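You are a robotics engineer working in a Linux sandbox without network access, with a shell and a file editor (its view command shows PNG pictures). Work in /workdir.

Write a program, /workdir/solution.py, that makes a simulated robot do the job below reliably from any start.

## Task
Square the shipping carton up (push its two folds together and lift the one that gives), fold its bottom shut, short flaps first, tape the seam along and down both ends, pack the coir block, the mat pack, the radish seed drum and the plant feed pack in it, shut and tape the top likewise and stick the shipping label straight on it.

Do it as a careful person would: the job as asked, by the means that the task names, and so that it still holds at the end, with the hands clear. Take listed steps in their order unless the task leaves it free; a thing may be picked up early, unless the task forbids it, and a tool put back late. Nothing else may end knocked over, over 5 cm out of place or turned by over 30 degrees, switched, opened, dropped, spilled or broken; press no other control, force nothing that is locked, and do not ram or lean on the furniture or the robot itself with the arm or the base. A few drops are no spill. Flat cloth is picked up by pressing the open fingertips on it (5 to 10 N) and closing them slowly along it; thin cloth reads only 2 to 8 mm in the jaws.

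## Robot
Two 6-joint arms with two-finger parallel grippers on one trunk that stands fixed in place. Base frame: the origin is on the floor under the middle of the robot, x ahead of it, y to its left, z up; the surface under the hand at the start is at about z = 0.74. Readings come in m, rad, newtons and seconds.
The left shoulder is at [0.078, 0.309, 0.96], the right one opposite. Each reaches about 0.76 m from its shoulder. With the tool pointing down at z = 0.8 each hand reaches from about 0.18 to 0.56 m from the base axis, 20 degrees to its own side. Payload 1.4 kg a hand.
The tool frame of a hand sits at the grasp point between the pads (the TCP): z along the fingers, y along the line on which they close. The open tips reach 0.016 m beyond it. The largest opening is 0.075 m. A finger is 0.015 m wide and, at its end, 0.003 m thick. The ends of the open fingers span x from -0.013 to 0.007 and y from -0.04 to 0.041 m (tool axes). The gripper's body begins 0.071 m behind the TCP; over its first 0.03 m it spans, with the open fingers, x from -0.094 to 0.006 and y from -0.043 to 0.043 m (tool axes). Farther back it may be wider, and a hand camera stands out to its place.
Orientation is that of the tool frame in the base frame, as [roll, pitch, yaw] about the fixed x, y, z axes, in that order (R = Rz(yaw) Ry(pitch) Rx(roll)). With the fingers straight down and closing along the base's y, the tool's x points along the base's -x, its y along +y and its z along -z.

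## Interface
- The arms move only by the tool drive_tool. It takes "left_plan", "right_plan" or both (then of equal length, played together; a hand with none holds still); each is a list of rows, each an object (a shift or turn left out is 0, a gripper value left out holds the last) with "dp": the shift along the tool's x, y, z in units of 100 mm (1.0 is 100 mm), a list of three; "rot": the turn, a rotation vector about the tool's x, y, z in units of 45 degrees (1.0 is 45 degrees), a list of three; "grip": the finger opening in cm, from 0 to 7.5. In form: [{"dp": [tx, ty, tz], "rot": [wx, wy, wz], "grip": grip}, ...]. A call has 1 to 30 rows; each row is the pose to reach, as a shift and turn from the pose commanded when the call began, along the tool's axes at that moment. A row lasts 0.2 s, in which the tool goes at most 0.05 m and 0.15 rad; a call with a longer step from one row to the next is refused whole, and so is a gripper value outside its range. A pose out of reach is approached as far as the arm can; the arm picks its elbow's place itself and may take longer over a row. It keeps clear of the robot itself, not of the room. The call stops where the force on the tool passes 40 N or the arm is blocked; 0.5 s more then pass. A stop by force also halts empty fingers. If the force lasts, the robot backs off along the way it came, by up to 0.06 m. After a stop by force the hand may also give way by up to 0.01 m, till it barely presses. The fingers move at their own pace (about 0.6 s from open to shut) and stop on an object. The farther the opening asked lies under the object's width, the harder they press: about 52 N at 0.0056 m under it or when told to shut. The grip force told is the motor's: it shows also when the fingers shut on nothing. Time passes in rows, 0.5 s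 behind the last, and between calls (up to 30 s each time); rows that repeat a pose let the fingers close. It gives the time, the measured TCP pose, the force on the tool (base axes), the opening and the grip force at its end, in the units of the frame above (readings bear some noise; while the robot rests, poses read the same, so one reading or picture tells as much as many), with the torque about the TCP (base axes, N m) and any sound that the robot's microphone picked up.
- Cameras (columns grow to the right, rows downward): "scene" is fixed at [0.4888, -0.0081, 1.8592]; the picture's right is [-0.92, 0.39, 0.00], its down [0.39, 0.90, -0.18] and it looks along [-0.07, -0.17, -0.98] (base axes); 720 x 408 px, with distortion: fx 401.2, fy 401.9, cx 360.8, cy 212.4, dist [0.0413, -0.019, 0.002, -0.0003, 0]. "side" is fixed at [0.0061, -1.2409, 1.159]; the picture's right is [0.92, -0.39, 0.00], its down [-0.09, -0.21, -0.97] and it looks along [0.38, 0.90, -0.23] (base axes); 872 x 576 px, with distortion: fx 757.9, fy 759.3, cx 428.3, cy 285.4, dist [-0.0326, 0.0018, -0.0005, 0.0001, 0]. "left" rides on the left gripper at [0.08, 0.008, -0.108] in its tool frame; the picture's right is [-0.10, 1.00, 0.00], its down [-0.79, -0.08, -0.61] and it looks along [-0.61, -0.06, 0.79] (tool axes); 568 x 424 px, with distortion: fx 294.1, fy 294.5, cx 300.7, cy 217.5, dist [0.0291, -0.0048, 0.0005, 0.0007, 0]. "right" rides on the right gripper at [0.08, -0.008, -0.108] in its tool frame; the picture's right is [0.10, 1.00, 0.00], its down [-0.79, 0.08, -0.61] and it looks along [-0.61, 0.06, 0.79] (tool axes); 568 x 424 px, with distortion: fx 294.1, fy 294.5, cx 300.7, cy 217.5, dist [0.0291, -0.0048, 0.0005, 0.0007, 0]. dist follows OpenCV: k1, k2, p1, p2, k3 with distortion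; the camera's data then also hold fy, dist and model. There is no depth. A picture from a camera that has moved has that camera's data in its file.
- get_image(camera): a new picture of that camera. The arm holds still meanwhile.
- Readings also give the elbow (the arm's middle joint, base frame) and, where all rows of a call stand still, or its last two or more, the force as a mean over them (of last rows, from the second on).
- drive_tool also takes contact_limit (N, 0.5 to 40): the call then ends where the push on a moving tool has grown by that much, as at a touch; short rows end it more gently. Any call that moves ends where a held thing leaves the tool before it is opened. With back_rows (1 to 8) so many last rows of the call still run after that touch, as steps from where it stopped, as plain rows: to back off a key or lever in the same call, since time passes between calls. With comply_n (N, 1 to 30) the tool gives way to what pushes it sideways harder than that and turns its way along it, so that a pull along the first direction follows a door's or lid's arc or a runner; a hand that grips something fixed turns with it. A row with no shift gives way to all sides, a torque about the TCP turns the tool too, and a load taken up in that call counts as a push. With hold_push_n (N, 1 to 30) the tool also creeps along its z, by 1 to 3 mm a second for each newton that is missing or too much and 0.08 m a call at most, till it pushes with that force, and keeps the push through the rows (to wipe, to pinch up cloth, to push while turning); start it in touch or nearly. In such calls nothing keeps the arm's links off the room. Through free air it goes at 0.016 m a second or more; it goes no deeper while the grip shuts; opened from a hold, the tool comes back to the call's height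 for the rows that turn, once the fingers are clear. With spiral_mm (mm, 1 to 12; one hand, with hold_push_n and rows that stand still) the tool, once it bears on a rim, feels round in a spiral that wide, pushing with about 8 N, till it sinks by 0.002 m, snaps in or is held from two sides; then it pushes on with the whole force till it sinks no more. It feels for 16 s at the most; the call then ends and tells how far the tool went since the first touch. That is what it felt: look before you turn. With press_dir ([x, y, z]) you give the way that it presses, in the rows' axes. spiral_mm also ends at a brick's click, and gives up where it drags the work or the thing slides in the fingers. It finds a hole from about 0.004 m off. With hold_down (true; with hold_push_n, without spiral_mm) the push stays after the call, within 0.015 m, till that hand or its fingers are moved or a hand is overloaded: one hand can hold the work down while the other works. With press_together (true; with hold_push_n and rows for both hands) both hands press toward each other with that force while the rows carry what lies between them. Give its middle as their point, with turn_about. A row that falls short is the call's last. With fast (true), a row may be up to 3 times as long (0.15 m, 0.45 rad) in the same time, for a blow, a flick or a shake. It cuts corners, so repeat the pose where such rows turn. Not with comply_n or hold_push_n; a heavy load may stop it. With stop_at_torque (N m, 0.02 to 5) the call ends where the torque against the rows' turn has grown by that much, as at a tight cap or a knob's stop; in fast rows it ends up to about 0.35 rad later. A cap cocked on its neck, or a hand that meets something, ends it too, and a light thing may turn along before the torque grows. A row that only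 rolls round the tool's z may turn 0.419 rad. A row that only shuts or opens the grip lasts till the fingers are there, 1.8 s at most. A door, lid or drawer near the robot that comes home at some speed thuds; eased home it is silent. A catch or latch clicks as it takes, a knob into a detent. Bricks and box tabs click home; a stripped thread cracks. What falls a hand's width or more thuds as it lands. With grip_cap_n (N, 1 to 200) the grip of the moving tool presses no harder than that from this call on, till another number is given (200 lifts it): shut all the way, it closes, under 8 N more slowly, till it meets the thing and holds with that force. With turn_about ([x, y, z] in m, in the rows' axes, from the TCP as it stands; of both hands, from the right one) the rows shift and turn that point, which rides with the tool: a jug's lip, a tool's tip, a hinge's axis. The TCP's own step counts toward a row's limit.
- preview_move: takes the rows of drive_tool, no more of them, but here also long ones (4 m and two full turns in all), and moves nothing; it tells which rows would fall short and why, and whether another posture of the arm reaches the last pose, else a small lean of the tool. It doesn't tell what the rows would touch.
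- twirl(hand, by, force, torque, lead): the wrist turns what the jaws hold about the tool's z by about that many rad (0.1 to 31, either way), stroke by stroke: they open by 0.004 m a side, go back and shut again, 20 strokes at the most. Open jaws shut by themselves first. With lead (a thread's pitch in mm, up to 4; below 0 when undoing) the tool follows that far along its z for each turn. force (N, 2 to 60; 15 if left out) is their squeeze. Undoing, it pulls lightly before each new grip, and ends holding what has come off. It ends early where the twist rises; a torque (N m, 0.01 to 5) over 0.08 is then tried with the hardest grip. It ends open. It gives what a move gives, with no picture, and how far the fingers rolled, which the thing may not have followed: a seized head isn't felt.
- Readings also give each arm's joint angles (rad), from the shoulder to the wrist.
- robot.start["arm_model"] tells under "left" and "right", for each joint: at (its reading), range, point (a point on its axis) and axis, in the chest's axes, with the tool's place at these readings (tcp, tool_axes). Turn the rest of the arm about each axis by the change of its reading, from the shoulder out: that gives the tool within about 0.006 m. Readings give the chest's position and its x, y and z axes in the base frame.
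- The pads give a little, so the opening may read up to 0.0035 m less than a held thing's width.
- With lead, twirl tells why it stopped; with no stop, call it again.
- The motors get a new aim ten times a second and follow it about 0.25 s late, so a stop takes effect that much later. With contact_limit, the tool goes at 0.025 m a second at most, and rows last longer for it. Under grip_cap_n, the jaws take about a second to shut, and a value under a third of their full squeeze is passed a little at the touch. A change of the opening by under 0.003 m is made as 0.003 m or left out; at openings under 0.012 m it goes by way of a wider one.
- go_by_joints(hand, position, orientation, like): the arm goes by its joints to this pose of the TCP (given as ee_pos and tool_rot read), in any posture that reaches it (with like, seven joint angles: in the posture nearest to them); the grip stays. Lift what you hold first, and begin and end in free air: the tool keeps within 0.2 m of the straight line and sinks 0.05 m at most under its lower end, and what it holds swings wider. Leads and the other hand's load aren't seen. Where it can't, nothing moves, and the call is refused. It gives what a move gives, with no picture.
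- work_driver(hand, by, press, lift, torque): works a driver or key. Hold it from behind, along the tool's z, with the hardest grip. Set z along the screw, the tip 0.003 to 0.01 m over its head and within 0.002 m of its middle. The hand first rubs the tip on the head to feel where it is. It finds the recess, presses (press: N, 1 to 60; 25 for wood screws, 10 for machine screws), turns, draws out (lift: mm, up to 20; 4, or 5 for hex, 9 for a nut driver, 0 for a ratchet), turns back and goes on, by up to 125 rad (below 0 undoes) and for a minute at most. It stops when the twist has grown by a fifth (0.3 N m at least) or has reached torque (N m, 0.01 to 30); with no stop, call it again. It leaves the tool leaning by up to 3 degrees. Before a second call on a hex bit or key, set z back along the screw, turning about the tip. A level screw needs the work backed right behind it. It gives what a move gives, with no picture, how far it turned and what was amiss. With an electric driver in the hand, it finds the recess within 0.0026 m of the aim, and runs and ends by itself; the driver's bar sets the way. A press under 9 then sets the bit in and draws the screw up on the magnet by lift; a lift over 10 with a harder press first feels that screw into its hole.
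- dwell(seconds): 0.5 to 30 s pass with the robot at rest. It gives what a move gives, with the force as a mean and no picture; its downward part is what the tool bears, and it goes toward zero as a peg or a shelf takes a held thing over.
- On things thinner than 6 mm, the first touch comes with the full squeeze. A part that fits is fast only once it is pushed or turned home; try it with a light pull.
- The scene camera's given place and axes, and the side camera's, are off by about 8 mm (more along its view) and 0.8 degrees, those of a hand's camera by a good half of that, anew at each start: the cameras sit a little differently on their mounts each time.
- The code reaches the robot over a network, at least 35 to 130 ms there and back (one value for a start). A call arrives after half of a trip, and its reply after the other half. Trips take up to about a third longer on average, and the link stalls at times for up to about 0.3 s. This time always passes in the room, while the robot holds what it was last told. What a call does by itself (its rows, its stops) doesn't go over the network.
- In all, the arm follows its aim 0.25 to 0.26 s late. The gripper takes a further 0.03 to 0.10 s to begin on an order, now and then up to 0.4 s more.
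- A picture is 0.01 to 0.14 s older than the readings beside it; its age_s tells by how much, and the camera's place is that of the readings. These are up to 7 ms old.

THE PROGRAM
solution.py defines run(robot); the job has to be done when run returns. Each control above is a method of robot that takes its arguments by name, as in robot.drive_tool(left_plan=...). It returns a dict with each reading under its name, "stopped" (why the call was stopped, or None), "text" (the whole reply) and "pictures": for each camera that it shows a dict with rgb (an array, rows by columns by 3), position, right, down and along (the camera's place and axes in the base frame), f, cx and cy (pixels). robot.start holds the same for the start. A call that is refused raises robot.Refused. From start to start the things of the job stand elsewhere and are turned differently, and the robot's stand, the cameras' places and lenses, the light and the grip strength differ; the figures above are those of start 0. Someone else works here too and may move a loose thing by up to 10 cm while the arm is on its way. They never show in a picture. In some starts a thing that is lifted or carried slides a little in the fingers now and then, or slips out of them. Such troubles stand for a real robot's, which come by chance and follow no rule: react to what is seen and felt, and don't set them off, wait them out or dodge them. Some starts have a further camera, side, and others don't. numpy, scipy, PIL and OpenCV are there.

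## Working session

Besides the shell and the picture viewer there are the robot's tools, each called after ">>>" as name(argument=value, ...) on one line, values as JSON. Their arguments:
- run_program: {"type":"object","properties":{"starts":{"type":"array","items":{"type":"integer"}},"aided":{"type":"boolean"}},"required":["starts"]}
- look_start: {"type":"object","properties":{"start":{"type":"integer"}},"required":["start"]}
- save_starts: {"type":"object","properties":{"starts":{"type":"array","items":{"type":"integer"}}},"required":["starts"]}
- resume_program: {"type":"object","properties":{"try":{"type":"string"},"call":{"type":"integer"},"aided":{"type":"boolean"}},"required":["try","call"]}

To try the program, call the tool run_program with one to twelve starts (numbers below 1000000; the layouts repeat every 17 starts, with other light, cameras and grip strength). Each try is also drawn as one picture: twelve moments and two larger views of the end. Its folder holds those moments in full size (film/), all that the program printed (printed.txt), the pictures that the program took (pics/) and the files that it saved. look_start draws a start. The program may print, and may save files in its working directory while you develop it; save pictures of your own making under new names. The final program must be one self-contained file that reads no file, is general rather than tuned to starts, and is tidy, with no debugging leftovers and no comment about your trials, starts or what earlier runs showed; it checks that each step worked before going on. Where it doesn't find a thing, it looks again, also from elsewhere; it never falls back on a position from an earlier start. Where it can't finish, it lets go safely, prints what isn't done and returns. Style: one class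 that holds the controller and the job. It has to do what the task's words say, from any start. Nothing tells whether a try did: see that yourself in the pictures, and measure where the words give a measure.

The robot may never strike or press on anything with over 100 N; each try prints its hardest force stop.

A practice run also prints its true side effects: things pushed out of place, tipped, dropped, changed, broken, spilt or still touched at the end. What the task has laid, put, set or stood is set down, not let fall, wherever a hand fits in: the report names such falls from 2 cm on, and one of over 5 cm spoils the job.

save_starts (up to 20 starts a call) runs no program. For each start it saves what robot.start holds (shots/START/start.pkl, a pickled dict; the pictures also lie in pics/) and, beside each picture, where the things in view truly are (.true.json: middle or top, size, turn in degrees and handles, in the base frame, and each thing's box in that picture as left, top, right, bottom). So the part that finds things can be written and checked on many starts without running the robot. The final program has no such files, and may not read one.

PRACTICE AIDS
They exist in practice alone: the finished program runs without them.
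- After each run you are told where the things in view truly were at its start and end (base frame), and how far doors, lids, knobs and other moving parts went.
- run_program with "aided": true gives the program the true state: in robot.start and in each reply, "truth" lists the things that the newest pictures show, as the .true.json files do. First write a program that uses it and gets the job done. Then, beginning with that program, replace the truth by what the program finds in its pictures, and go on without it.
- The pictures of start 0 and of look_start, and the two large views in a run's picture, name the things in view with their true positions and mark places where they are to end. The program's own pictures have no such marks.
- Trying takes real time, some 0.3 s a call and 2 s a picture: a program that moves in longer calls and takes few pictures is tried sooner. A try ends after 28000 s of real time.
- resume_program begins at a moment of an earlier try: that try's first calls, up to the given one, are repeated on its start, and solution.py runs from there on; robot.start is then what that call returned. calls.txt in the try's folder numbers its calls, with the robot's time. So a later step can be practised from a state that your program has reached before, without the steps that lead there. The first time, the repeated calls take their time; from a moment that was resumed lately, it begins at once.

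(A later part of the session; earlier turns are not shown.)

```bash
cd /workdir && sed -n 1235p solution.py; python3 - <<'E'
from ed import *
sub('go(0.1, [stop(100, off=0.03 * Z - 0.05 * u)])','go(0.1, [stop(60, off=0.05 * Z - 0.025 * u)])')
put('carry_carton','''
    def carry_carton(self, end, spot, yaw):
        """Takes the carton by a long flap of one end and stands it at a spot with that end up."""
        carton = self.things["carton"]
        opening, plates = end * carton.R[:, 1], carton_plates(carton)
        points = np.vstack([lattice(plate) for plate in plates.values()])
        axis, tip = unit(np.cross(opening, Z)), np.arccos(min(opening[2], 1)) / DEG

        def plan(choice):
            (hand, wall, turn), stages = choice, []
            for raised, part, lift, sag in ((0, 0, 0, 0), (0.3, 0.1, 0.01, 5 + tip / 13), (0.65, 0.3, 0.015, 8),
                                            (0.8, 0.6, 0.015, 5), (0.9, 1, 0.008, 5), (1, 1, -0.002, 0)):
                R = rot(Z, part * turn) @ rot(axis, raised * tip) @ carton.R
                p = vec(*carton.p[:2] + part * (spot - carton.p[:2]), self.table_z + lift - (points @ R[2]).min())
                stages.append(changed(carton, p=p, R=R, flaps=carton.flaps | {(wall, end): carton.flaps.get((wall, end), 0) - sag}))
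            stages[0].flaps[wall, end] -= tip / 7
            flaps = [placed([carton_plates(stage)[wall, end]], stage.p, stage.R)[0] for stage in stages]
            slant, flip = (a[:, None] for a in grid(range(-60, 61, 10), (0, 180)))
            flaps, beyond = flaps[:1] + flaps + flaps[-1:], [0.035] + [-0.015] * len(stages) + [0.03]
            R = np.array([flap.axes for flap in flaps]) @ rot(Z, slant) @ rot(X, 90 * end) @ rot(Z, flip)
            p = np.array([flap.centre + end * (FLAP / 2 + more) * flap.axes[:, 1] for flap, more in zip(flaps, beyond)])
            return changed(self.rate(hand, p, R, 0.04, (slant[:, 0] / 50) ** 2 + abs(turn) / 180, ignore=("carton", "arm"))[0],
                           hand=hand, stages=stages)

        best = cheapest(plan, product(SIDE, [wall for wall in LONG if carton.R[2] @ plates[wall].centre > -0.03],
                                      wrap(yaw - heading(carton.R[:, 0]) + vec(0, 180))))
        hand, (before, first, *ways, after) = best.hand, best.ways
        self.make_way(OTHER[hand], best.balls)
        self.travel(**{hand: before._replace(grip=0.04)})
        self.confirm("carton", hand)
        self.move(0.06, **{hand: first})
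        self.set_grip(hand, 0)
        self.move(0.1, **{hand: ways})
        self.set_grip(hand, 0.04)
        self.note("carton", *best.stages)
        self.move(**{hand: after})
''')
sub('''        self.zones["squaring"] = best = cheapest(lambda goal: self.rehearse(Packer.squaring_steps, goal), [carton] + goals,
                                                 0.3 + 1.5 * self.tries["sliding the flat carton"])
''','''        self.zones["squaring"] = best = cheapest(lambda goal: self.rehearse(Packer.squaring_steps, goal, effort(goal) / 2), [carton] + goals,
                                                 1 + 1.5 * self.tries["sliding the flat carton"])
''')
sub('def rehearse(self, steps, choice):','def rehearse(self, steps, choice, cost=0.0):')
sub('cost=5 * lack @ lack','cost=cost + 5 * lack @ lack')
E
cat > all21 <<'E'
#!/bin/bash
# dry-runs all arrangements
./mk - $@; (./dry.py 0,2,4,6,8,10,12,14,16,28,35 > /tmp/o1 2>&1 & ./dry.py 1,3,5,7,9,11,13,15,23,32 > /tmp/o2 2>&1; wait); sort -n /tmp/o1 /tmp/o2 | sed 's/real [0-9]* //; s/work_on:[0-9]* //g; s/do_job:[0-9]* //' | cut -c1-${CUT:-230}
E
chmod +x all21; export OMP_NUM_THREADS=1 OPENBLAS_NUM_THREADS=1; sed -i '2a export OMP_NUM_THREADS=1 OPENBLAS_NUM_THREADS=1' all21; ./all21 > /tmp/all.txt; cat /tmp/all.txt
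```

```text
        go(0.1, [stop(100, off=0.03 * Z - 0.05 * u)])
Still running in the background as job /tmp/bash_jobs.1000/4bce152d8fab (pid 10001).
```

>>> run_program(starts=[5], aided=true)

```text
start 5: the program ran to its end; ended at 149 s after 85 calls; force stops 0; side effects: none; picture: runs/057_start5/film.png
truly, at the start (base frame, m): shipping carton middle [0.406, 0.003, 0.746], turned -92.0 degrees; coir block middle [0.597, 0.152, 0.76], turned 82.0 degrees; shipping carton inside top [0.361, 0.005, 0.822], turned -92.0 degrees; mat pack middle [0.628, 0.032, 0.758], turned -19.0 degrees; radish seed drum middle [0.606, -0.323, 0.766], turned 131.0 degrees; plant feed pack middle [0.614, -0.239, 0.765], turned -28.0 degrees; shipping label middle [0.417, 0.313, 0.819], turned -92.0 degrees; green tape gun middle [0.447, -0.461, 0.773], turned 2.0 degrees; shipping carton left bottom flap middle [0.322, 0.037, 0.752], turned to 0.0 degrees (shut 90.0, open 0.0); shipping carton front bottom flap middle [0.317, 0.007, 0.746], turned to 0.0 degrees (shut 90.0, open 0.0); shipping carton left wall middle [0.407, 0.033, 0.752], turned to 2.0 degrees (shut 90.0, open 0.0); label feeder middle [0.443, 0.312, 0.781], turned -92.0 degrees; shipping carton left top flap middle [0.492, 0.03, 0.752], turned to 0.0 degrees (shut 90.0, open 0.0); shipping carton back bottom flap middle [0.311, -0.143, 0.755], turned to 0.0 degrees (shut 90.0, open 0.0); shipping carton front top flap middle [0.494, 0.0, 0.746], turned to 0.0 degrees (shut 90.0, open 0.0); shipping carton back wall middle [0.4, -0.147, 0.755], turned to 178.0 degrees (shut 90.0, open 0.0)
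truly, at the end (base frame, m): shipping carton middle [0.406, 0.003, 0.746], turned -92.0 degrees; coir block middle [0.597, 0.152, 0.76], turned 82.0 degrees; shipping carton inside top [0.361, 0.005, 0.822], turned -92.0 degrees; mat pack middle [0.628, 0.032, 0.758], turned -19.0 degrees; radish seed drum middle [0.606, -0.323, 0.766], turned 131.0 degrees; plant feed pack middle [0.614, -0.239, 0.765], turned -28.0 degrees; shipping label middle [0.417, 0.313, 0.819], turned -92.0 degrees; shipping carton left top flap middle [0.492, 0.03, 0.752], turned to 0.0 degrees (shut 90.0, open 0.0); shipping carton front top flap middle [0.494, 0.0, 0.746], turned to 0.0 degrees (shut 90.0, open 0.0); leaflet middle [0.795, -0.106, 0.877], turned -92.0 degrees; shipping carton left wall middle [0.407, 0.033, 0.752], turned to 2.0 degrees (shut 90.0, open 0.0); shipping carton back top flap middle [0.489, -0.15, 0.755], turned to 0.0 degrees (shut 90.0, open 0.0); shipping carton back wall middle [0.4, -0.147, 0.755], turned to 178.0 degrees (shut 90.0, open 0.0); shipping carton left bottom flap middle [0.322, 0.037, 0.752], turned to 0.0 degrees (shut 90.0, open 0.0); shipping carton front bottom flap middle [0.317, 0.007, 0.746], turned to 0.0 degrees (shut 90.0, open 0.0); label feeder middle [0.443, 0.312, 0.781], turned -92.0 degrees
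truly, parts that move: shipping carton left bottom flap turns from 90 (shut) to 0 (open) degrees: 0 at the start, 0 to 0 on the way, 0 at the end; shipping carton front bottom flap turns from 90 (shut) to 0 (open) degrees: 0 at the start, 0 to 0 on the way, 0 at the end; shipping carton left wall turns from 90 (shut) to 0 (open) degrees: 2 at the start, 2 to 2 on the way, 2 at the end; shipping carton left top flap turns from 90 (shut) to 0 (open) degrees: 0 at the start, 0 to 0 on the way, 0 at the end; shipping carton back bottom flap turns from 90 (shut) to 0 (open) degrees: 0 at the start, 0 to 0 on the way, 0 at the end; shipping carton front top flap turns from 90 (shut) to 0 (open) degrees: 0 at the start, 0 to 0 on the way, 0 at the end; shipping carton back wall turns from 90 (shut) to 0 (open) degrees: 178 at the start, 178 to 178 on the way, 178 at the end; shipping carton right bottom flap turns from 90 (shut) to 0 (open) degrees: -0 at the start, -0 to -0 on the way, -0 at the end
```

```bash
cd /workdir && grep -v "^ [0-9]" runs/057_start5/log.txt | cut -c1-250; cat /tmp/all.txt
```

```text
      box b:0,0,0,0 t:0,0,0,. w2 [0.406, 0.003, 0.746] y-92 t0
   spot leaf 0.86/1.0 at 671,-111 -2
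   spot cart 0.97/1.0 err 1,-13,-4 -1
   spot tabl 0.88/0.8 at 566,-82 -3
   spot feed 1.00/1.0 err -7,-4,-4 -1
   spot gun 1.01/1.0 err -14,-2,-4 -0
   spot coir 0.86/1.0 err -6,7,-4 -1
   spot mat  0.75/0.8 err -10,-14,-4 -3
   spot radi 0.99/1.0 err 11,16,-4 0
   spot plan 0.92/1.0 err -11,-11,-4 -0
      box b:0,0,0,0 t:0,0,0,0 w2 [0.406, 0.003, 0.746] y-92 t0
   slit [0.012, 0.78]
   slit [0.075, 6.128]
   calibrated 0.822
   spot leaf 0.86/1.0 at 686,-104 -2
   spot tabl 0.88/0.8 at 579,-75 -3
   spot feed 1.01/1.0 err 3,3,-2 -0
   spot gun 1.01/1.0 err 2,4,-2 -0
   spot coir 0.87/1.0 err 3,-4,-2 -1
   spot mat  0.76/0.8 err 1,2,-2 -5
   spot radi 0.99/1.0 err 6,1,-2 0
   spot plan 0.92/1.0 err -1,2,-2 0
== 80 cal
   work [0.425, -0.03] -24.0 0.752 0.181 0.022 0.009 {'c': (0.104, 88, '425,-30,869'), 'r': 'lr tumble:1305', 'a': 'lr fold_pair:1339', 'g': 'r land_roller:1464'}
   squaring [0.43, -0.08, 0.748] -100.0 0.268 1.242 0.079 0.029 0.07 {'c': (0.084, 2, '403,-68,748'), 'r': 'r carry_carton:1276', 'g': 'r carry_carton:1269', 'a': 'r slide:1176'}
   park True [0.38, -0.54, 0.771] 40.0 0.075 0.329 0.052
>> moving the mat pack aside
   relocate left [0.35, 0.45, 0.742] 2.126 0.783 0.027
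EXC PicklingError("Can't pickle <class '<run_path>.Box'>: import of module '<run_path>' failed") do_job:1851 work_on:1862 relocate:1615 pick:1556 confirm:1151 look:1946 keep:1948
real 134 cpu 24 clock 148.6
```

```bash
cd /workdir && python3 - <<'E'
from ed import *
sub("if k not in ('robot', 'first_view', 'reading')} | {","if k not in ('robot', 'first_view', 'reading')} | {'zones': {}, ")
sub('''            s.work or s.plan_work()
''','''            if s.work: s.zones['work'] = s.rehearse(Packer.closing_steps, s.work)
            else: s.plan_work()
''')
E
./rs 057 80; sleep 200; cat /tmp/all.txt; cat /tmp/o1 /tmp/o2 | wc -l
```

```text
/workdir/runs/057_start5 call 80
20
```

```bash
cd /workdir && sleep 45; cat /tmp/all.txt; ./mk - st.py
```

```text
(no output)
```

>>> resume_program(try="057_start5", call=80, aided=true)

```text
start 5: the program ran to its end; ended at 181 s after 25 calls; force stops 0; side effects: none; picture: runs/058_start5/film.png
truly, at the start (base frame, m): shipping carton middle [0.406, 0.003, 0.746], turned -92.0 degrees; coir block middle [0.597, 0.152, 0.76], turned 82.0 degrees; shipping carton inside top [0.361, 0.005, 0.822], turned -92.0 degrees; mat pack middle [0.628, 0.032, 0.758], turned -19.0 degrees; radish seed drum middle [0.606, -0.323, 0.766], turned 131.0 degrees; plant feed pack middle [0.614, -0.239, 0.765], turned -28.0 degrees; shipping label middle [0.417, 0.313, 0.819], turned -92.0 degrees; green tape gun middle [0.447, -0.461, 0.773], turned 2.0 degrees; shipping carton left bottom flap middle [0.322, 0.037, 0.752], turned to 0.0 degrees (shut 90.0, open 0.0); shipping carton front bottom flap middle [0.317, 0.007, 0.746], turned to 0.0 degrees (shut 90.0, open 0.0); shipping carton left wall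 middle [0.407, 0.033, 0.752], turned to 2.0 degrees (shut 90.0, open 0.0); label feeder middle [0.443, 0.312, 0.781], turned -92.0 degrees; shipping carton left top flap middle [0.492, 0.03, 0.752], turned to 0.0 degrees (shut 90.0, open 0.0); shipping carton back bottom flap middle [0.311, -0.143, 0.755], turned to 0.0 degrees (shut 90.0, open 0.0); shipping carton front top flap middle [0.494, 0.0, 0.746], turned to 0.0 degrees (shut 90.0, open 0.0); shipping carton back wall middle [0.4, -0.147, 0.755], turned to 178.0 degrees (shut 90.0, open 0.0)
truly, at the end (base frame, m): shipping carton middle [0.406, 0.003, 0.746], turned -92.0 degrees; coir block middle [0.597, 0.152, 0.76], turned 82.0 degrees; shipping carton inside top [0.361, 0.005, 0.822], turned -92.0 degrees; mat pack middle [0.628, 0.032, 0.758], turned -19.0 degrees; radish seed drum middle [0.606, -0.323, 0.766], turned 131.0 degrees; plant feed pack middle [0.614, -0.239, 0.765], turned -28.0 degrees; shipping label middle [0.417, 0.313, 0.819], turned -92.0 degrees; label feeder middle [0.443, 0.312, 0.781], turned -92.0 degrees
truly, parts that move: shipping carton left bottom flap turns from 90 (shut) to 0 (open) degrees: 0 at the start, 0 to 0 on the way, 0 at the end; shipping carton front bottom flap turns from 90 (shut) to 0 (open) degrees: 0 at the start, 0 to 0 on the way, 0 at the end; shipping carton left wall turns from 90 (shut) to 0 (open) degrees: 2 at the start, 2 to 2 on the way, 2 at the end; shipping carton left top flap turns from 90 (shut) to 0 (open) degrees: 0 at the start, 0 to 0 on the way, 0 at the end; shipping carton back bottom flap turns from 90 (shut) to 0 (open) degrees: 0 at the start, 0 to 0 on the way, 0 at the end; shipping carton front top flap turns from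 90 (shut) to 0 (open) degrees: 0 at the start, 0 to 0 on the way, 0 at the end; shipping carton back wall turns from 90 (shut) to 0 (open) degrees: 178 at the start, 178 to 178 on the way, 178 at the end; shipping carton right bottom flap turns from 90 (shut) to 0 (open) degrees: -0 at the start, -0 to -0 on the way, -0 at the end
While moving the mat pack aside: the mat pack is not where it was.
```

```bash
cd /workdir && grep -v "^ [0-9]" runs/058_start5/log.txt | cut -c1-150|tail -n +5; cat /tmp/all.txt; P=runs/058_start5/pics; ./mont.py v/a.png 3 440 $(ls $P/*left.png | grep -v 000_| head -2) $(ls $P/*scene.png | tail -1)
```

```text
   relocate left [0.35, 0.45, 0.742] 2.126 0.783 0.027
   spot mat  0.64/0.5 NO err 9,-2,-2 0
TROUBLE the mat pack is not where it was relocate:1615 pick:1556 confirm:1159
   carton 0.96/368 at 401,-69,748 y-93 w2 0,0,0,0 0,0,0,0 err -2,3,-2 max 4
   spot gun 0.74/1.0 err -9,6,-2 3
   spot coir 0.86/1.0 err 2,-4,-2 -0
   spot mat  0.80/0.8 err 0,-3,-2 -2
   spot radi 0.99/1.0 err 6,0,-2 -0
   spot plan 0.92/1.0 err -1,2,-2 0
   spot mat  0.75/0.8 err 1,2,-2 -5
== 103 moving the mat pack aside
EXC TypeError("can't multiply sequence by non-int of type 'numpy.bool'") work_on:1854 next_step:1801 plan_squaring:1776 cheapest:295 <lambda>:1776 reh
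real 49 cpu 15 clock 180.8
0 195 14 steps EXC Trouble('no clear way for the right hand') observe:1981 watch:1134 aim_camera:997 travel:862 route:851 cpu 67 clock 406.1
While standing the carton bottom up at -90 degrees: no clear way for the right hand.
While standing the carton bottom up at -90 degrees: no clear way for the right hand.
While standing the carton bottom up at -90 degrees: no clear way for the right hand.
While standing the carton bottom up at -90 degrees: no clear way for the right hand.
While standing the carton bottom up at -90 degrees: no clear way for the right hand.
While sticking the label on: the right hand cannot reach that far.
While sticking the label on: the right hand cannot reach that far.
While sticking the label on: the right hand cannot reach that far.
While sticking the label on: the right hand cannot reach that far.
While sticking the label on: the right hand cannot reach that far.
While sticking the label on: the right hand cannot reach that far.
While sticking the label on: the right hand cannot reach that far.
While sticking the label on: the right hand cannot reach that far.
While sticking the label on: the right hand cannot reach that far.
While sticking the label on: the right hand cannot reach that far.
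While sticking the label on: the right hand cannot reach that far.
While sticking the label on: the right hand cannot reach that far.
While sticking the label on: the right hand cannot reach that far.
While sticking the label on: the right hand cannot reach that far.
While sticking the label on: the right hand cannot reach that far.
While sticking the label on: the right hand cannot reach that far.
While sticking the label on: the right hand cannot reach that far.
While sticking the label on: the right hand cannot reach that far.
While sticking the label on: the right hand cannot reach that far.
While sticking the label on: the right hand cannot reach that far.
1 384 25 steps DONE cpu 58 clock 799.4
2 494 29 steps EXC Trouble('sticking the label on does not work') cpu 165 clock 1023.6 TROUBLE the right hand cannot reach that far stick_label:1721 move:617 <genexpr>:617 state:610 TROUBLE the right hand cannot reach that far sti
3 349 22 steps DONE cpu 111 clock 749.1
4 383 24 steps DONE cpu 234 clock 798.1
5 363 23 steps DONE cpu 172 clock 764.3
6 194 14 steps EXC Trouble('no clear way for the left hand') observe:1981 watch:1134 aim_camera:997 travel:862 route:851 cpu 414 clock 404.8
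7 353 22 steps DONE cpu 239 clock 744.5
8 362 23 steps DONE cpu 527 clock 770.8
9 385 25 steps DONE cpu 416 clock 817.9
10 354 22 steps DONE cpu 578 clock 738.4
11 354 22 steps DONE cpu 476 clock 762.6
12 493 29 steps EXC Trouble('sticking the label on does not work') cpu 657 clock 1023.5 TROUBLE the right hand cannot reach that far stick_label:1721 move:617 <genexpr>:617 state:610 TROUBLE the right hand cannot reach that far st
13 373 24 steps DONE cpu 566 clock 778.1
14 377 24 steps DONE cpu 734 clock 801.5
15 389 26 steps DONE cpu 656 clock 793.5
16 468 27 steps EXC Trouble('sticking the label on does not work') cpu 811 clock 979.0 TROUBLE the right hand cannot reach that far stick_label:1721 move:617 <genexpr>:617 state:610 TROUBLE the right hand cannot reach that far sti
23 491 29 steps EXC Trouble('sticking the label on does not work') cpu 735 clock 1010.5 TROUBLE the right hand cannot reach that far stick_label:1721 move:617 <genexpr>:617 state:610 TROUBLE the right hand cannot reach that far st
28 342 21 steps DONE cpu 874 clock 735.8
32 113 10 steps EXC Trouble('standing the carton bottom up at -90 degrees does not work') cpu 874 clock 240.1 TROUBLE no clear way for the right hand carry_carton:1269 travel:862 route:851 TROUBLE no clear way for the right hand c
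35 2 0 steps EXC Trouble('no pose of the right hand reaches there') next_step:1801 plan_squaring:1776 cheapest:301 cheapest:295 <lambda>:1776 rehearse:1901 rehearse:710 squaring_steps:1736 carry_carton:1265 cheapest:301 cheapest:2
```

View /workdir/v/a.png

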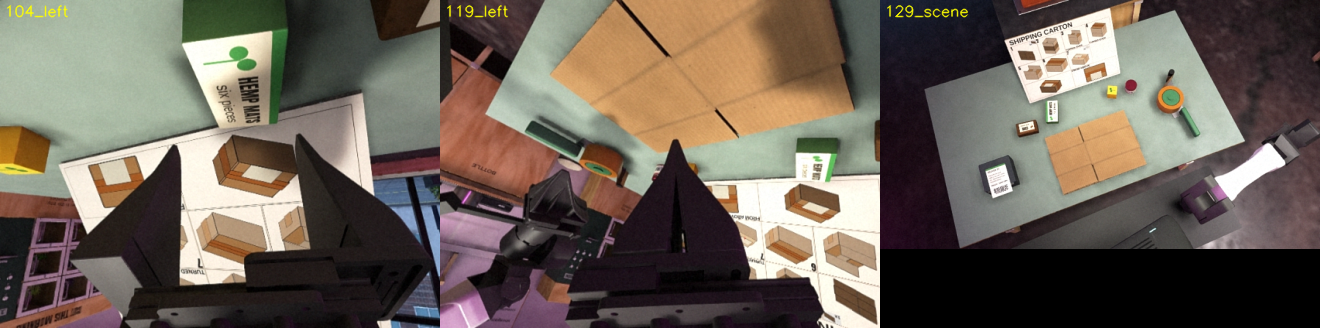

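```bash
cd /workdir && python3 - <<'E'
from ed import *
sub("[beside(1, -Z, 0.015 * u), beside(1, -3 * u - Z)] * flat)","[beside(1, -Z, 0.015 * u), beside(1, -3 * u - Z)] if flat else ())")
sub("@ rot(Y, 18)\n","@ rot(Y, 26)\n")
sub("-0.65), 0.34)","-0.65), 0.36)")
sub('''                self.spot(name, views, 0.16)

''','''                self.spot_best(name, views[-1:], views, reach=0.16)

''')
sub('not (self.spot(name, views[:2]) or self.spot(name, views))]','not self.spot_best(name, views[:2], views)]')
sub('''    def hunt(self''','''    def spot_best(self, name, *sets, reach=None):
        return any(self.spot(name, views, reach) for views in sets)

    def hunt(self''')
sub('''        found = search([without(view, hidden) for view in views], LOOKS[name], self''','''        views = [changed(without(view, [box for box in hidden if not reach or hides(view, box)]), bare=without(view, hidden).open) for view in views]
        found = search(views, LOOKS[name], self''')
sub('''        hidden = [box for other, thing in self.things.items() if other != name for box in solid(thing)
''','''        def hides(view, box):
            return behind(view.p, np.vstack([lattice(part, 3) for part in solid(known)]), [box]).any()

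        hidden = [box for other, thing in self.things.items() if other != name for box in solid(thing)
''')
put('likeness','''
def likeness(views, looks, poses):
    """How well the pictures show a thing at each pose (x, y, z, yaw), and which share of it they show at all."""
    R, scores, shares = np.swapaxes(rot(Z, poses[:, 3]), 1, 2), [], []
    for colour, points in looks:
        seen = hits = 0
        for view in views:
            pixels, mask = project(view, poses[:, None, :3] + points @ R), getattr(view, "bare", view.open) if "-" in colour else view.open
            seen, hits = seen + sample(mask, pixels), hits + sample(colour_map(view, colour) * mask, pixels)
        scores.append(((hits + 0.4 * np.maximum(1 - seen, 0)) / np.maximum(seen, 1)).mean(1))
        shares.append(np.minimum(seen, 1).mean(1))
    return np.exp(np.log(np.array(scores) + 0.02).mean(0)), np.mean(shares, 0)
''')
sub('return view.maps[colour] * view.open','return view.maps[colour]')
sub('("table green card", rim(0.108, 0.064, 0.028))','("-white dark", rim(0.108, 0.064, 0.028))')
sub('''        self.travel(**{hand: self.raised(hand, way, 0.05)._replace(grip=0.075)})
        way =''','''        self.travel(**{hand: self.raised(hand, Way(way.p - 0.045 * way.R[:, 2], way.R, 0.075), 0.015)})
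        way =''')
t=open('all21').read().replace("| sed 's/real","| grep -v ^While | sed 's/real");open('all21','w').write(t)
E
cat > a.py <<'E'
from off import *
def last(n):
    f=max(glob.glob(f'/tmp/dry/{n}/mark_*.pk'),key=os.path.getmtime); return f
for n in (0,6,32): print(n,*open(f'/tmp/dry/{n}/log.txt').read().split('\n')[-9:-3],sep='\n')
E
python3 a.py | cut -c1-160; grep -m3 "   squaring\|   park" /tmp/dry/32/log.txt; sed -n 1721p /tmp/dry/2/sol.py
```

```text
0
 206 398s R 324,298,813 e0,0,0 r0 F1,0,1 g50 [106,414,-50 t0]
 207 400s R 324,298,763 e0,0,0 r0 F1,0,1 g50 [106,414,0 t0]
 208 401s R 324,298,763 e0,0,0 r0 F1,0,1 g50 [106,414,0 t0]
 209 402s R 324,298,763 e0,0,0 r0 F1,0,1 g75 [106,414,0 t0]
 210 403s R 324,298,823 e0,0,0 r0 F1,0,1 g75
 211 406s L 340,103,1033 e0,0,0 r0 F0,0,0 g0
6
   slot [90.0, 0.0, 10.0, 12.0, 0.015, 0.006]
   pack left 21.988 None
 207 397s L 746,173,819 e0,0,0 r0 F0,-1,0 g0
 208 400s L 746,173,784 e0,0,0 r0 F0,-1,0 g0
 209 402s L 668,188,784 e0,0,0 r0 F0,-1,0 g0
 210 405s L 668,188,819 e0,0,0 r0 F0,-1,0 g0
32
 120 232s L 319,394,1025 e0,0,0 r0 F-1,1,0 g15
 121 234s R 319,-394,1025 e0,0,0 r0 F0,1,-1 g15
 122 238s L 345,-11,990 e0,0,0 r0 F-1,1,0 g0
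 123 240s R 366,-252,976 e0,0,0 r0 F0,1,-1 g0
== 124 standing the carton bottom up at -90 degrees
   park False [0.24, -0.74, 0.771] 30.0 0.047 0.499 0.052
   squaring [0.43, -0.2, 0.748] -80.0 1.529 45.002 0.12 -0.03 0.128 {'c': (-0.03, 135, '408,-74,799'), 'r': 'r carry_carton:1269', 'g': 'lr slide:1178', 'a': 'lr slide:1178'}
   park True [0.24, -0.74, 0.771] 30.0 0.03 0.499 0.052
   squaring [0.43, -0.2, 0.748] -80.0 1.529 45.002 0.12 -0.03 0.128 {'c': (-0.03, 135, '408,-74,799'), 'r': 'r carry_carton:1269', 'g': 'lr slide:1178', 'a': 'r slide:1176'}
        self.move(0.07, **{other: [Way(way.p + up * Z, way.R, None, -force * Z) for way in dabs
```

```bash
cd /workdir && python3 - <<'E'
from ed import *
put('route','''
    def route(self, hand, goal, grip):
        """Joint angles on a clear way to the goal."""
        start, random = self.arms[hand].q, np.random.default_rng(0)
        ends = self.clearance(hand, self.balls(hand, np.array([start, goal]), grip))

        def clear(q, want):
            need = np.minimum(*(gap - 0.004 + want * norm(q - end) for gap, end in zip(ends, (start, goal))))
            return self.clearance(hand, self.balls(hand, q, grip)) > np.minimum(need, want)

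        def passable(a, b, want):
            return clear(np.linspace(a, b, 4 + int(np.abs(b - a).max() / 0.07)), want).all()

        for want in (0.03, 0.02, 0.008):
            if passable(start, goal, want):
                return [goal]
            vias = start + random.uniform(-0.4, 1.4, (500, 1)).clip(0, 1) * (goal - start)
            vias = vias + random.uniform(0.08, 0.6, (500, 1)) * random.normal(vec(0, -0.9, 0, 0, 0, 0), 0.8, (500, 6))
            vias = np.clip(vias, Q_LOW + vec(0.1, 0.1, 0.5, 0.1, 0.1, 0.1), Q_HIGH - 0.1)
            p, R = forward(vias, hand)
            vias = vias[(p[:, 0] > 0.05) & (np.abs(p[:, 1]) < 0.75) & (p[:, 2] < 1.35) & (norm(inverse(p, R, hand)[0] - vias) < 0.01)]
            nodes = np.vstack([start, goal, vias[clear(vias, want)][:150]])
            lengths, checked = norm((nodes[:, None] - nodes) * vec(1, 1, 1, 0.7, 0.7, 0.7)) + 0.2, set()
            for _ in range(400):
                before, path = dijkstra(lengths, indices=1, return_predecessors=True)[1], [0]
                while path[-1] > 1 or len(path) == 1:
                    path.append(before[path[-1]])
                if path[-1] < 0:
                    break
                for a, b in sorted(set(zip(path, path[1:])) - checked, key=min):
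                    if not passable(nodes[a], nodes[b], want):
                        lengths[a, b] = lengths[b, a] = np.inf
                        break
                    checked.add((a, b))
                else:
                    return list(nodes[path[1:]])
        raise Trouble(f"no clear way for the {hand} hand")
''')
sub('from scipy.spatial.transform','from scipy.sparse.csgraph import dijkstra\nfrom scipy.spatial.transform')
sub('''        for hand in SIDE:
            self.watch(hand)''','''        for hand in sorted(SIDE, key=lambda hand: self.aim(hand).p[2]):
            self.watch(hand)''')
sub('+ 2 * norm(spots - good.p)\n','+ 2 * norm(spots - good.p)\n            cost += (np.maximum(-SIDE[hand] * y, 0) / 0.1) ** 2\n')
sub('''        self.move(0.06, **{hand: run[-2:] for hand, run in runs.items()})
''','''        self.move(0.06, **{hand: run[-2:] + [self.raised(hand, run[-1], 0.03)] for hand, run in runs.items()})
''')
sub('(0, 0.04, 0.08, 0.12, 0.16, 0.2), (80, 90, 100), (-1, 1))]','np.arange(0, 0.3, 0.04), (80, 90, 100, 110), (-1, 1))]')
sub('carton.angle < 5), key=effort)[:40]','carton.angle < 5 and self.inside_table(goal.p) > 0.1), key=effort)[:120]')
sub('''        self.move(0.07, **{other: [Way(way.p + up''','''        self.travel(**{other: dabs[0]._replace(p=dabs[0].p + 0.015 * Z)})
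        self.move(0.07, **{other: [Way(way.p + up''')
t=open('drycls.py').read().replace("for hand,side in SIDE.items(): s.watch(hand)","for hand in sorted(SIDE, key=lambda hand: s.aim(hand).p[2]): s.watch(hand)");open('drycls.py','w').write(t)
E
./mk 5 st.py; cp solution.py /tmp/sol_keep.py; cat lib.py dev.py > /tmp/drysol.py; sed -i "s#cat /workdir/solution.py#cat '+os.environ.get('SOL','/workdir/solution.py')+'#" dry.py; sed -i 's#^./mk - $@;#export SOL=/tmp/drysol.py; cat src/[0-8]*.py dev.py $@ > $SOL;#' all21; (./all21 > /tmp/all.txt 2>&1 &) 
```

```text
5 363 23 steps DONE real 70 cpu 70 clock 771.7
```

>>> resume_program(try="057_start5", call=80, aided=true)

```text
start 5: the program ran to its end; ended at 707 s after 291 calls; force stops 1, the hardest at 40 N; side effects: none; picture: runs/059_start5/film.png
truly, at the start (base frame, m): shipping carton middle [0.406, 0.003, 0.746], turned -92.0 degrees; coir block middle [0.597, 0.152, 0.76], turned 82.0 degrees; shipping carton inside top [0.361, 0.005, 0.822], turned -92.0 degrees; mat pack middle [0.628, 0.032, 0.758], turned -19.0 degrees; radish seed drum middle [0.606, -0.323, 0.766], turned 131.0 degrees; plant feed pack middle [0.614, -0.239, 0.765], turned -28.0 degrees; shipping label middle [0.417, 0.313, 0.819], turned -92.0 degrees; green tape gun middle [0.447, -0.461, 0.773], turned 2.0 degrees; shipping carton left bottom flap middle [0.322, 0.037, 0.752], turned to 0.0 degrees (shut 90.0, open 0.0); shipping carton front bottom flap middle [0.317, 0.007, 0.746], turned to 0.0 degrees (shut 90.0, open 0.0); shipping carton left wall middle [0.407, 0.033, 0.752], turned to 2.0 degrees (shut 90.0, open 0.0); label feeder middle [0.443, 0.312, 0.781], turned -92.0 degrees; shipping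 carton left top flap middle [0.492, 0.03, 0.752], turned to 0.0 degrees (shut 90.0, open 0.0); shipping carton back bottom flap middle [0.311, -0.143, 0.755], turned to 0.0 degrees (shut 90.0, open 0.0); shipping carton front top flap middle [0.494, 0.0, 0.746], turned to 0.0 degrees (shut 90.0, open 0.0); shipping carton back wall middle [0.4, -0.147, 0.755], turned to 178.0 degrees (shut 90.0, open 0.0)
truly, at the end (base frame, m): shipping carton middle [0.451, 0.03, 0.746], turned -118.0 degrees; coir block middle [0.34, 0.44, 0.76], turned 28.0 degrees; shipping carton inside top [0.412, 0.051, 0.822], turned -118.0 degrees; mat pack middle [0.652, 0.036, 0.758], turned -21.0 degrees; radish seed drum middle [0.606, -0.323, 0.766], turned 131.0 degrees; plant feed pack middle [0.614, -0.239, 0.765], turned -28.0 degrees; shipping label middle [0.421, 0.318, 0.819], turned -87.0 degrees; shipping carton left bottom flap middle [0.39, 0.097, 0.752], turned to -0.2 degrees (shut 90.0, open 0.0); shipping carton front bottom flap middle [0.373, 0.072, 0.746], turned to 0.0 degrees (shut 90.0, open 0.0); shipping carton right wall middle [0.366, -0.129, 0.748], turned to 2.0 degrees (shut 90.0, open 0.0); shipping carton back wall middle [0.381, -0.102, 0.755], turned to 178.0 degrees (shut 90.0, open 0.0); shipping carton left wall middle [0.465, 0.057, 0.752], turned to 2.0 degrees (shut 90.0, open 0.0); shipping carton right bottom flap middle [0.292, -0.089, 0.748], turned to 0.2 degrees (shut 90.0, open 0.0); shipping carton right top flap middle [0.441, -0.169, 0.748], turned to 0.1 degrees (shut 90.0, open 0.0); shipping carton back bottom flap middle [0.302, -0.06, 0.755], turned to 0.2 degrees (shut 90.0, open 0.0); shipping carton back top flap middle [0.459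, -0.144, 0.755], turned to 0.2 degrees (shut 90.0, open 0.0)
truly, parts that move: shipping carton left bottom flap turns from 90 (shut) to 0 (open) degrees: 0 at the start, -0.4 to 0 on the way, -0.2 at the end; shipping carton front bottom flap turns from 90 (shut) to 0 (open) degrees: 0 at the start, 0 to 0 on the way, 0 at the end; shipping carton left wall turns from 90 (shut) to 0 (open) degrees: 2 at the start, 2 to 6.3 on the way, 2 at the end; shipping carton left top flap turns from 90 (shut) to 0 (open) degrees: 0 at the start, 0 to 0.2 on the way, 0.2 at the end; shipping carton back bottom flap turns from 90 (shut) to 0 (open) degrees: 0 at the start, 0 to 0.2 on the way, 0.2 at the end; shipping carton front top flap turns from 90 (shut) to 0 (open) degrees: 0 at the start, 0 to 0 on the way, 0 at the end; shipping carton back wall turns from 90 (shut) to 0 (open) degrees: 178 at the start, 173.7 to 178 on the way, 178 at the end; shipping carton back top flap turns from 90 (shut) to 0 (open) degrees: 0 at the start, 0 to 0.2 on the way, 0.2 at the end
While moving the mat pack aside: the mat pack is not where it was.
While squaring the carton: a move was cut short: stopped in row 6 (left hand): the force on the tool passed its limit at 40 N (the readings are from after the stop); the commanded pose is now the measured one.
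While moving the mat pack aside: the mat pack is not where it was.
```

```bash
cd /workdir && grep -v "^ [0-9]\|park F\|^==\|spot \(gun\|radi\|plan\|coir\)\|   box" runs/059_start5/log.txt | cut -c1-110|head -50; awk '/>> squaring/{c++} c==1' runs/059_start5/log.txt | head -24 | cut -c1-130; grep -A22 "== cal\|^ 79 " runs/023_start5/log.txt | head -20 | cut -c1-130
```

```text
   work [0.425, -0.03] -24.0 0.752 0.181 0.022 0.009 {'c': (0.104, 88, '425,-30,869'), 'r': 'lr tumble:1316', 
   squaring [0.4, -0.04, 0.748] -110.0 0.431 0.742 0.183 0.01 0.067 {'c': (0.079, 2, '400,-40,748'), 'g': 'lr 
   park True [0.38, -0.54, 0.771] 40.0 0.075 0.329 0.052
>> moving the coir block aside
   relocate left [0.35, 0.45, 0.742] 2.037 1.107 0.042
   carton 0.94/428 at 402,-70,749 y-93 w2 0,0,0,0 0,0,0,0 err -1,2,-1 max 2
   spot mat  0.84/0.8 err 110,93,-2 21
   squaring [0.43, -0.08, 0.749] -110.0 0.429 0.578 0.11 0.03 0.072 {'c': (0.078, 2, '430,-80,749'), 'r': 'r c
   park True [0.38, -0.54, 0.771] 40.0 0.075 0.329 0.052
>> laying the tape gun ready
   carton 0.96/424 at 402,-69,749 y-93 w2 0,0,0,0 0,0,0,0 err -1,3,-1 max 3
   spot mat  0.76/0.8 err 1,-3,-2 -2
   squaring [0.43, -0.08, 0.749] -110.0 0.429 0.577 0.11 0.03 0.072 {'c': (0.078, 1, '430,-80,749'), 'r': 'r c
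>> moving the mat pack aside
   relocate left [0.325, 0.2, 0.742] 3.306 0.825 0.042
   spot mat  0.72/0.7 NO err 134,-91,-2 -66
TROUBLE the mat pack is not where it was relocate:1627 pick:1567 confirm:1170
   carton 0.95/427 at 402,-69,748 y-93 w2 0,0,0,0 0,0,0,0 err -1,3,-2 max 3
   spot mat  0.84/0.8 err 110,93,-2 21
   spot mat  0.75/0.8 err 1,-2,-2 -2
   squaring [0.4, -0.04, 0.748] -110.0 0.432 0.745 0.183 0.01 0.067 {'c': (0.079, 1, '400,-40,748'), 'g': 'lr 
>> sliding the flat carton
   confirm 0.86/233 at 402,-69,747 y-93 w1 0,0,0,0 0,0,0,0 err -1,3,-3 max 4
   carton 0.89/422 at 408,-48,747 y-107 w2 0,0,0,0 0,0,0,0 err 1,3,-3 max 4
   spot mat  0.84/0.8 err 116,96,-2 21
   squaring [0.408, -0.048, 0.747] -107.418 0.0 0.05 0.135 0.017 0.177 {'r': 'r carry_carton:1282', 'g': 'lr b
>> squaring the carton
   confirm 0.89/277 at 409,-47,747 y-107 w2 0,0,0,0 0,0,0,0 err 2,4,-3 max 4
    ! stopped : stopped in row 6 (left hand): the force on the tool passed its limit at 40 N (the readings are
    ! stops so far : 1, the hardest at 40 N
TROUBLE a move was cut short: stopped in row 6 (left hand): the force on the tool passed its limit at 40 N (th
    ! stops so far : 1, the hardest at 40 N
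    ! stops so far : 1, the hardest at 40 N
    ! stops so far : 1, the hardest at 40 N
    ! stops so far : 1, the hardest at 40 N
    ! stops so far : 1, the hardest at 40 N
    ! stops so far : 1, the hardest at 40 N
    ! stops so far : 1, the hardest at 40 N
    ! stops so far : 1, the hardest at 40 N
    ! stops so far : 1, the hardest at 40 N
    ! stops so far : 1, the hardest at 40 N
   carton 0.96/390 at 412,-46,748 y-106 w2 0,0,0,0 0,0,0,0 err 0,3,-2 max 3
   spot mat  0.74/0.8 err 1,1,-2 -4
   squaring [0.412, -0.046, 0.748] -106.145 0.0 0.161 0.129 0.013 0.177 {'r': 'r carry_carton:1282', 'g': 'lr 
>> squaring the carton
    ! stops so far : 1, the hardest at 40 N
    ! stops so far : 1, the hardest at 40 N
   confirm 0.88/245 at 413,-46,748 y-106 w2 0,0,0,0 0,0,0,0 err 1,3,-2 max 3
    ! stops so far : 1, the hardest at 40 N
    ! stops so far : 1, the hardest at 40 N
>> squaring the carton
 164 292s L 463,153,803 e-2,1,-1 r1 F-8,0,2 g0
 165 295s R 345,-236,806 e-2,0,-3 r1 F1,-1,2 g0
   confirm 0.89/277 at 409,-47,747 y-107 w2 0,0,0,0 0,0,0,0 err 2,4,-3 max 4
 171 299s L 466,152,804 e1,1,0 r0 F-5,0,1 g0 R 345,-237,808 e-2,0,-1 r1 F0,-2,-4 g0
 172 301s L 456,136,759 e-3,3,5 r1 F4,6,5 g0 R 349,-219,757 e-3,3,1 r1 F-6,-5,4 g0
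      box b:0,0,0,0 t:0,0,0,0 w2 [0.429, 0.023, 0.746] y-107 t0
 173 304s L 454,126,760 e-5,-7,6 r0 F10,19,1 g0 R 352,-214,758 e0,8,-1 r2 F1,-21,-3 g0
      box b:0,0,0,0 t:0,0,0,0 w2 [0.43, 0.023, 0.746] y-107 t0
 174 306s R 356,-217,781 e0,0,0 r0 F-2,-2,2 g0
    ! stopped : stopped in row 6 (left hand): the force on the tool passed its limit at 40 N (the readings are from after the stop
    ! stops so far : 1, the hardest at 40 N
      box b:0,0,0,0 t:0,0,0,0 w6 [0.432, 0.024, 0.749] y-105 t2
TROUBLE a move was cut short: stopped in row 6 (left hand): the force on the tool passed its limit at 40 N (the readings are from 
 175 308s L 488,197,766 e32,60,7 r17 F7,-9,-5 g0
    ! stops so far : 1, the hardest at 40 N
      box b:0,0,0,0 t:0,0,0,0 w2 [0.432, 0.023, 0.746] y-106 t0
 176 309s L 489,198,767 e33,61,8 r18 F8,-7,-6 g15
    ! stops so far : 1, the hardest at 40 N
 177 310s L 505,214,812 e49,77,13 r24 F0,0,-5 g15
    ! stops so far : 1, the hardest at 40 N
 178 312s R 359,-214,777 e3,3,-3 r1 F-2,1,3 g0
    ! stops so far : 1, the hardest at 40 N
 179 312s R 361,-212,777 e5,4,-4 r2 F1,0,3 g15
 79 124s L 408,131,805 e-1,-1,-2 r0 F-8,2,1 g0
      box b:0,.,0,0 t:0,.,0,0 w2 [0.406, 0.003, 0.746] y-92 t0
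 80 128s R 395,-269,808 e1,0,-3 r0 F-7,-2,0 g0
      box b:0,0,.,0 t:0,0,.,0 w2 [0.406, 0.003, 0.746] y-92 t0
 81 130s L 405,113,755 e-3,-4,-2 r1 F-6,3,4 g0 R 393,-257,759 e-2,-2,1 r1 F-8,-7,4 g0
      box b:0,0,0,0 t:0,0,.,. w2 [0.406, 0.001, 0.746] y-92 t0
 82 132s L 405,105,756 e-3,-12,-1 r1 F-5,24,5 g0 R 391,-251,760 e-3,3,-1 r1 F8,-24,-1 g0
      box b:0,0,0,0 t:0,0,.,. w2 [0.405, 0.002, 0.746] y-92 t0
 83 135s R 395,-247,787 e0,5,3 r1 F6,-24,1 g0
      box b:0,0,0,0 t:0,0,.,. w12 [0.406, 0.002, 0.746] y-92 t0
 84 140s L 406,119,753 e-2,1,-3 r0 F-1,1,5 g0 R 396,-117,899 e-1,6,-5 r1 F-8,-7,0 g0
      box b:0,0,0,0 t:0,0,.,. w86 [0.409, 0.004, 0.747] y-93 t1
 85 142s L 407,117,757 e-1,0,0 r1 F-1,2,-2 g0 R 390,-271,815 e-2,0,-3 r0 F0,1,3 g0
      box b:0,0,0,. t:0,0,0,. w30 [0.408, 0.004, 0.746] y-94 t0
 86 145s R 392,-214,879 e0,1,-1 r0 F8,0,0 g60
      box b:0,0,.,0 t:0,0,.,0 w30 [0.408, 0.004, 0.746] y-94 t0
 88 148s R 391,-224,808 e-3,0,-2 r1 F-8,-2,1 g60
      box b:0,0,.,0 t:0,0,.,0 w19 [0.408, 0.004, 0.746] y-94 t0
 89 152s L 406,120,752 e-2,1,-3 r1 F2,2,6 g0 R 399,-56,896 e1,8,-2 r1 F-6,-4,5 g60
      box b:0,0,.,0 t:0,0,.,0 w104 [0.406, 0.005, 0.747] y-93 t1
```

```bash
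cd /workdir && sed -i "s/or 'stopped in' in k or/or 'stopped in' in k or 'stops so far' in k or/" dev.py; for c in 2 3 4; do awk "/>> squaring/{c++} c==$c" runs/059_start5/log.txt | grep -v "stops so" | sed -n 6,14p | sed 's/b:.* w/w/' | cut -c1-130; echo; done; ls runs/059_start5/pics | grep -c .; grep -n "get_image" runs/059_start5/calls.txt | sed -n 1,3p; python3 - <<'E'
from off import *
mont([load(f)[1].rgb for f in views('059_start5') if 165<int(f.split('view')[1][:4])<171],3,440)
E
```

```text
 199 343s L 539,241,775 e81,105,21 r26 F8,6,10 g0 R 353,-230,757 e-6,-10,1 r3 F-7,-10,9 g0
 200 346s L 480,126,765 e22,-10,11 r5 F-5,3,7 g0 R 413,-94,792 e54,126,34 r32 F-1,-2,-5 g0
      box w2 [0.428, 0.065, 0.746] y-105 t0
 201 348s R 423,-82,827 e64,136,45 r36 F6,0,-2 g0
 202 353s L 509,182,767 e50,44,15 r15 F4,-13,6 g0 R 401,-74,895 e8,20,-7 r5 F-7,-6,-2 g0
      box w2 [0.456, 0.11, 0.746] y-104 t0
 203 356s L 518,200,770 e59,64,16 r20 F8,-7,-1 g0 R 354,-233,808 e1,4,-9 r1 F1,2,3 g0
      box w2 [0.465, 0.133, 0.746] y-103 t0
 204 359s R 368,-178,873 e1,4,-4 r1 F6,2,0 g60

 286 520s L 516,215,761 e43,83,6 r14 F13,5,3 g0 R 316,-217,757 e-7,-10,0 r3 F-7,-10,9 g0
 287 524s L 472,85,777 e-1,-48,22 r19 F-7,1,2 g0 R 426,-69,824 e103,138,66 r41 F0,-1,-4 g0
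      box w2 [0.464, 0.1, 0.746] y-109 t0
 288 526s R 432,-57,863 e109,147,81 r44 F6,1,-2 g0
 289 531s L 516,219,768 e43,85,14 r17 F-13,-1,1 g0 R 384,-67,895 e10,19,-7 r5 F-7,-6,-3 g0
      box w2 [0.485, 0.142, 0.746] y-97 t0
 290 534s L 520,222,770 e47,89,15 r20 F11,-2,0 g0 R 313,-216,810 e-1,6,-7 r1 F6,3,-2 g0
 291 537s R 337,-166,874 e2,3,-4 r1 F6,2,1 g60
 292 539s R 331,-175,800 e-2,3,-8 r1 F-6,-3,0 g60

 332 627s L 513,231,783 e50,84,28 r19 F6,1,11 g0 R 341,-216,757 e-5,-11,1 r3 F-6,-10,9 g0
 333 630s L 505,196,761 e41,49,6 r15 F-3,20,10 g0 R 380,-139,765 e35,66,6 r16 F-1,-17,-5 g0
      box w2 [0.453, 0.101, 0.746] y-106 t0
 334 632s R 382,-138,794 e36,65,12 r18 F2,-20,-2 g0
      box w2 [0.454, 0.101, 0.755] y-106 t5
 335 638s L 509,214,766 e46,66,12 r18 F-7,-9,2 g0 R 393,-60,895 e8,19,-7 r5 F-7,-6,-2 g0
      box w2 [0.455, 0.101, 0.746] y-106 t0
 336 640s L 516,226,762 e52,79,7 r20 F11,-4,-3 g0 R 338,-217,807 e0,4,-9 r1 F6,4,-2 g0
 337 644s R 356,-163,874 e1,4,-4 r1 F7,2,0 g60

184
3:3 7.2 s get_image
6:6 14.4 s get_image
9:9 17.6 s get_image
```

View /workdir/v/a.png

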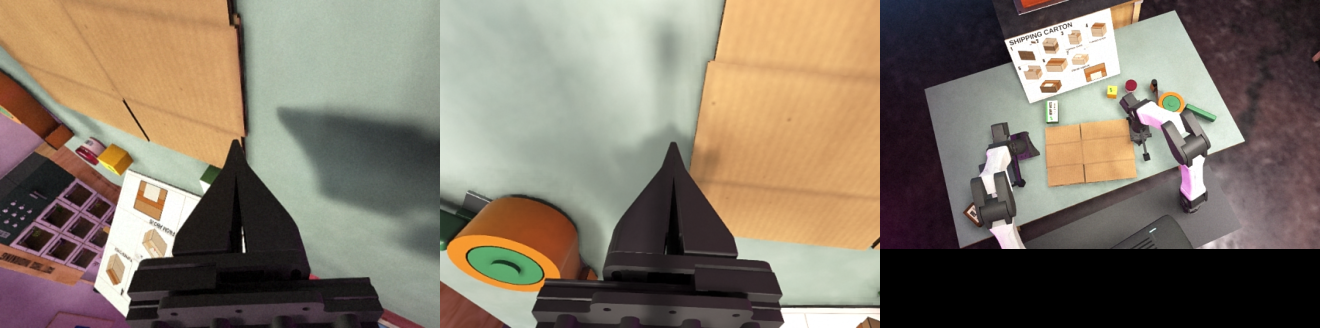

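```bash
cd /workdir && cat > a.py <<'E'
from off import *
s,v=load(views('059_start5','left')[0]); f=[f for f in views('059_start5') if 165<int(f.split('view')[1][:4])<171][0]; s,v=load(f)
def rep(q,F):
    J=np.array([joint_torques(q,'left',ZERO,e) for e in EYE]).T
    R=forward(q,'left')[1]; M=np.array([joint_torques(q,'left',R.T@np.roll(e,1),np.roll(e,2))-joint_torques(q,'left',ZERO,np.roll(e,2)) for e in EYE]).T
    A=np.linalg.inv(np.c_[J,M]); lead=q+joint_torques(q,'left',TIP,F)/STIFFNESS
    print('q',q,'lead',lead,'room',inverse(*forward(lead,'left'),'left')[1].round(2),'friction N',norm(A[:3].T)*FRICTION_LAG*STIFFNESS)
a=s.aim('left'); print(unspin(leaning(-107,30,-17).T@a.R)/DEG, s.arms['left'].error[:6]/DEG)
rep(true_inverse(a.p-.05*Z,a.R,'left',s.arms['left'].error)[0],26*rot(Z,-107)[:,0])
rep(true_inverse(vec(.408,.117,.757),leaning(-92,30,-2),'left',s.arms['left'].error)[0],26*rot(Z,-92)[:,0])
E
python3 a.py; sed -n 172,176p runs/059_start5/calls.txt
```

```text
[  0.296 -19.79    0.317] [ 0.787 -0.166 -0.237  6.521  1.069 -0.215]
q [0.153 0.722 1.892 0.09  0.998 0.064] lead [0.295 0.731 1.91  0.171 0.604 0.157] room 0.57 friction N [1.671 7.858 7.771 0.995 0.185 0.408]
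q [0.266 0.718 1.882 0.29  1.032 0.293] lead [0.381 0.703 1.852 0.157 0.678 0.384] room 0.64 friction N [1.72  7.86  7.812 0.994 0.111 0.44 ]
172 301.3 s drive_tool
173 304.0 s drive_tool
174 305.8 s drive_tool
175 307.8 s drive_tool
176 308.8 s drive_tool
```

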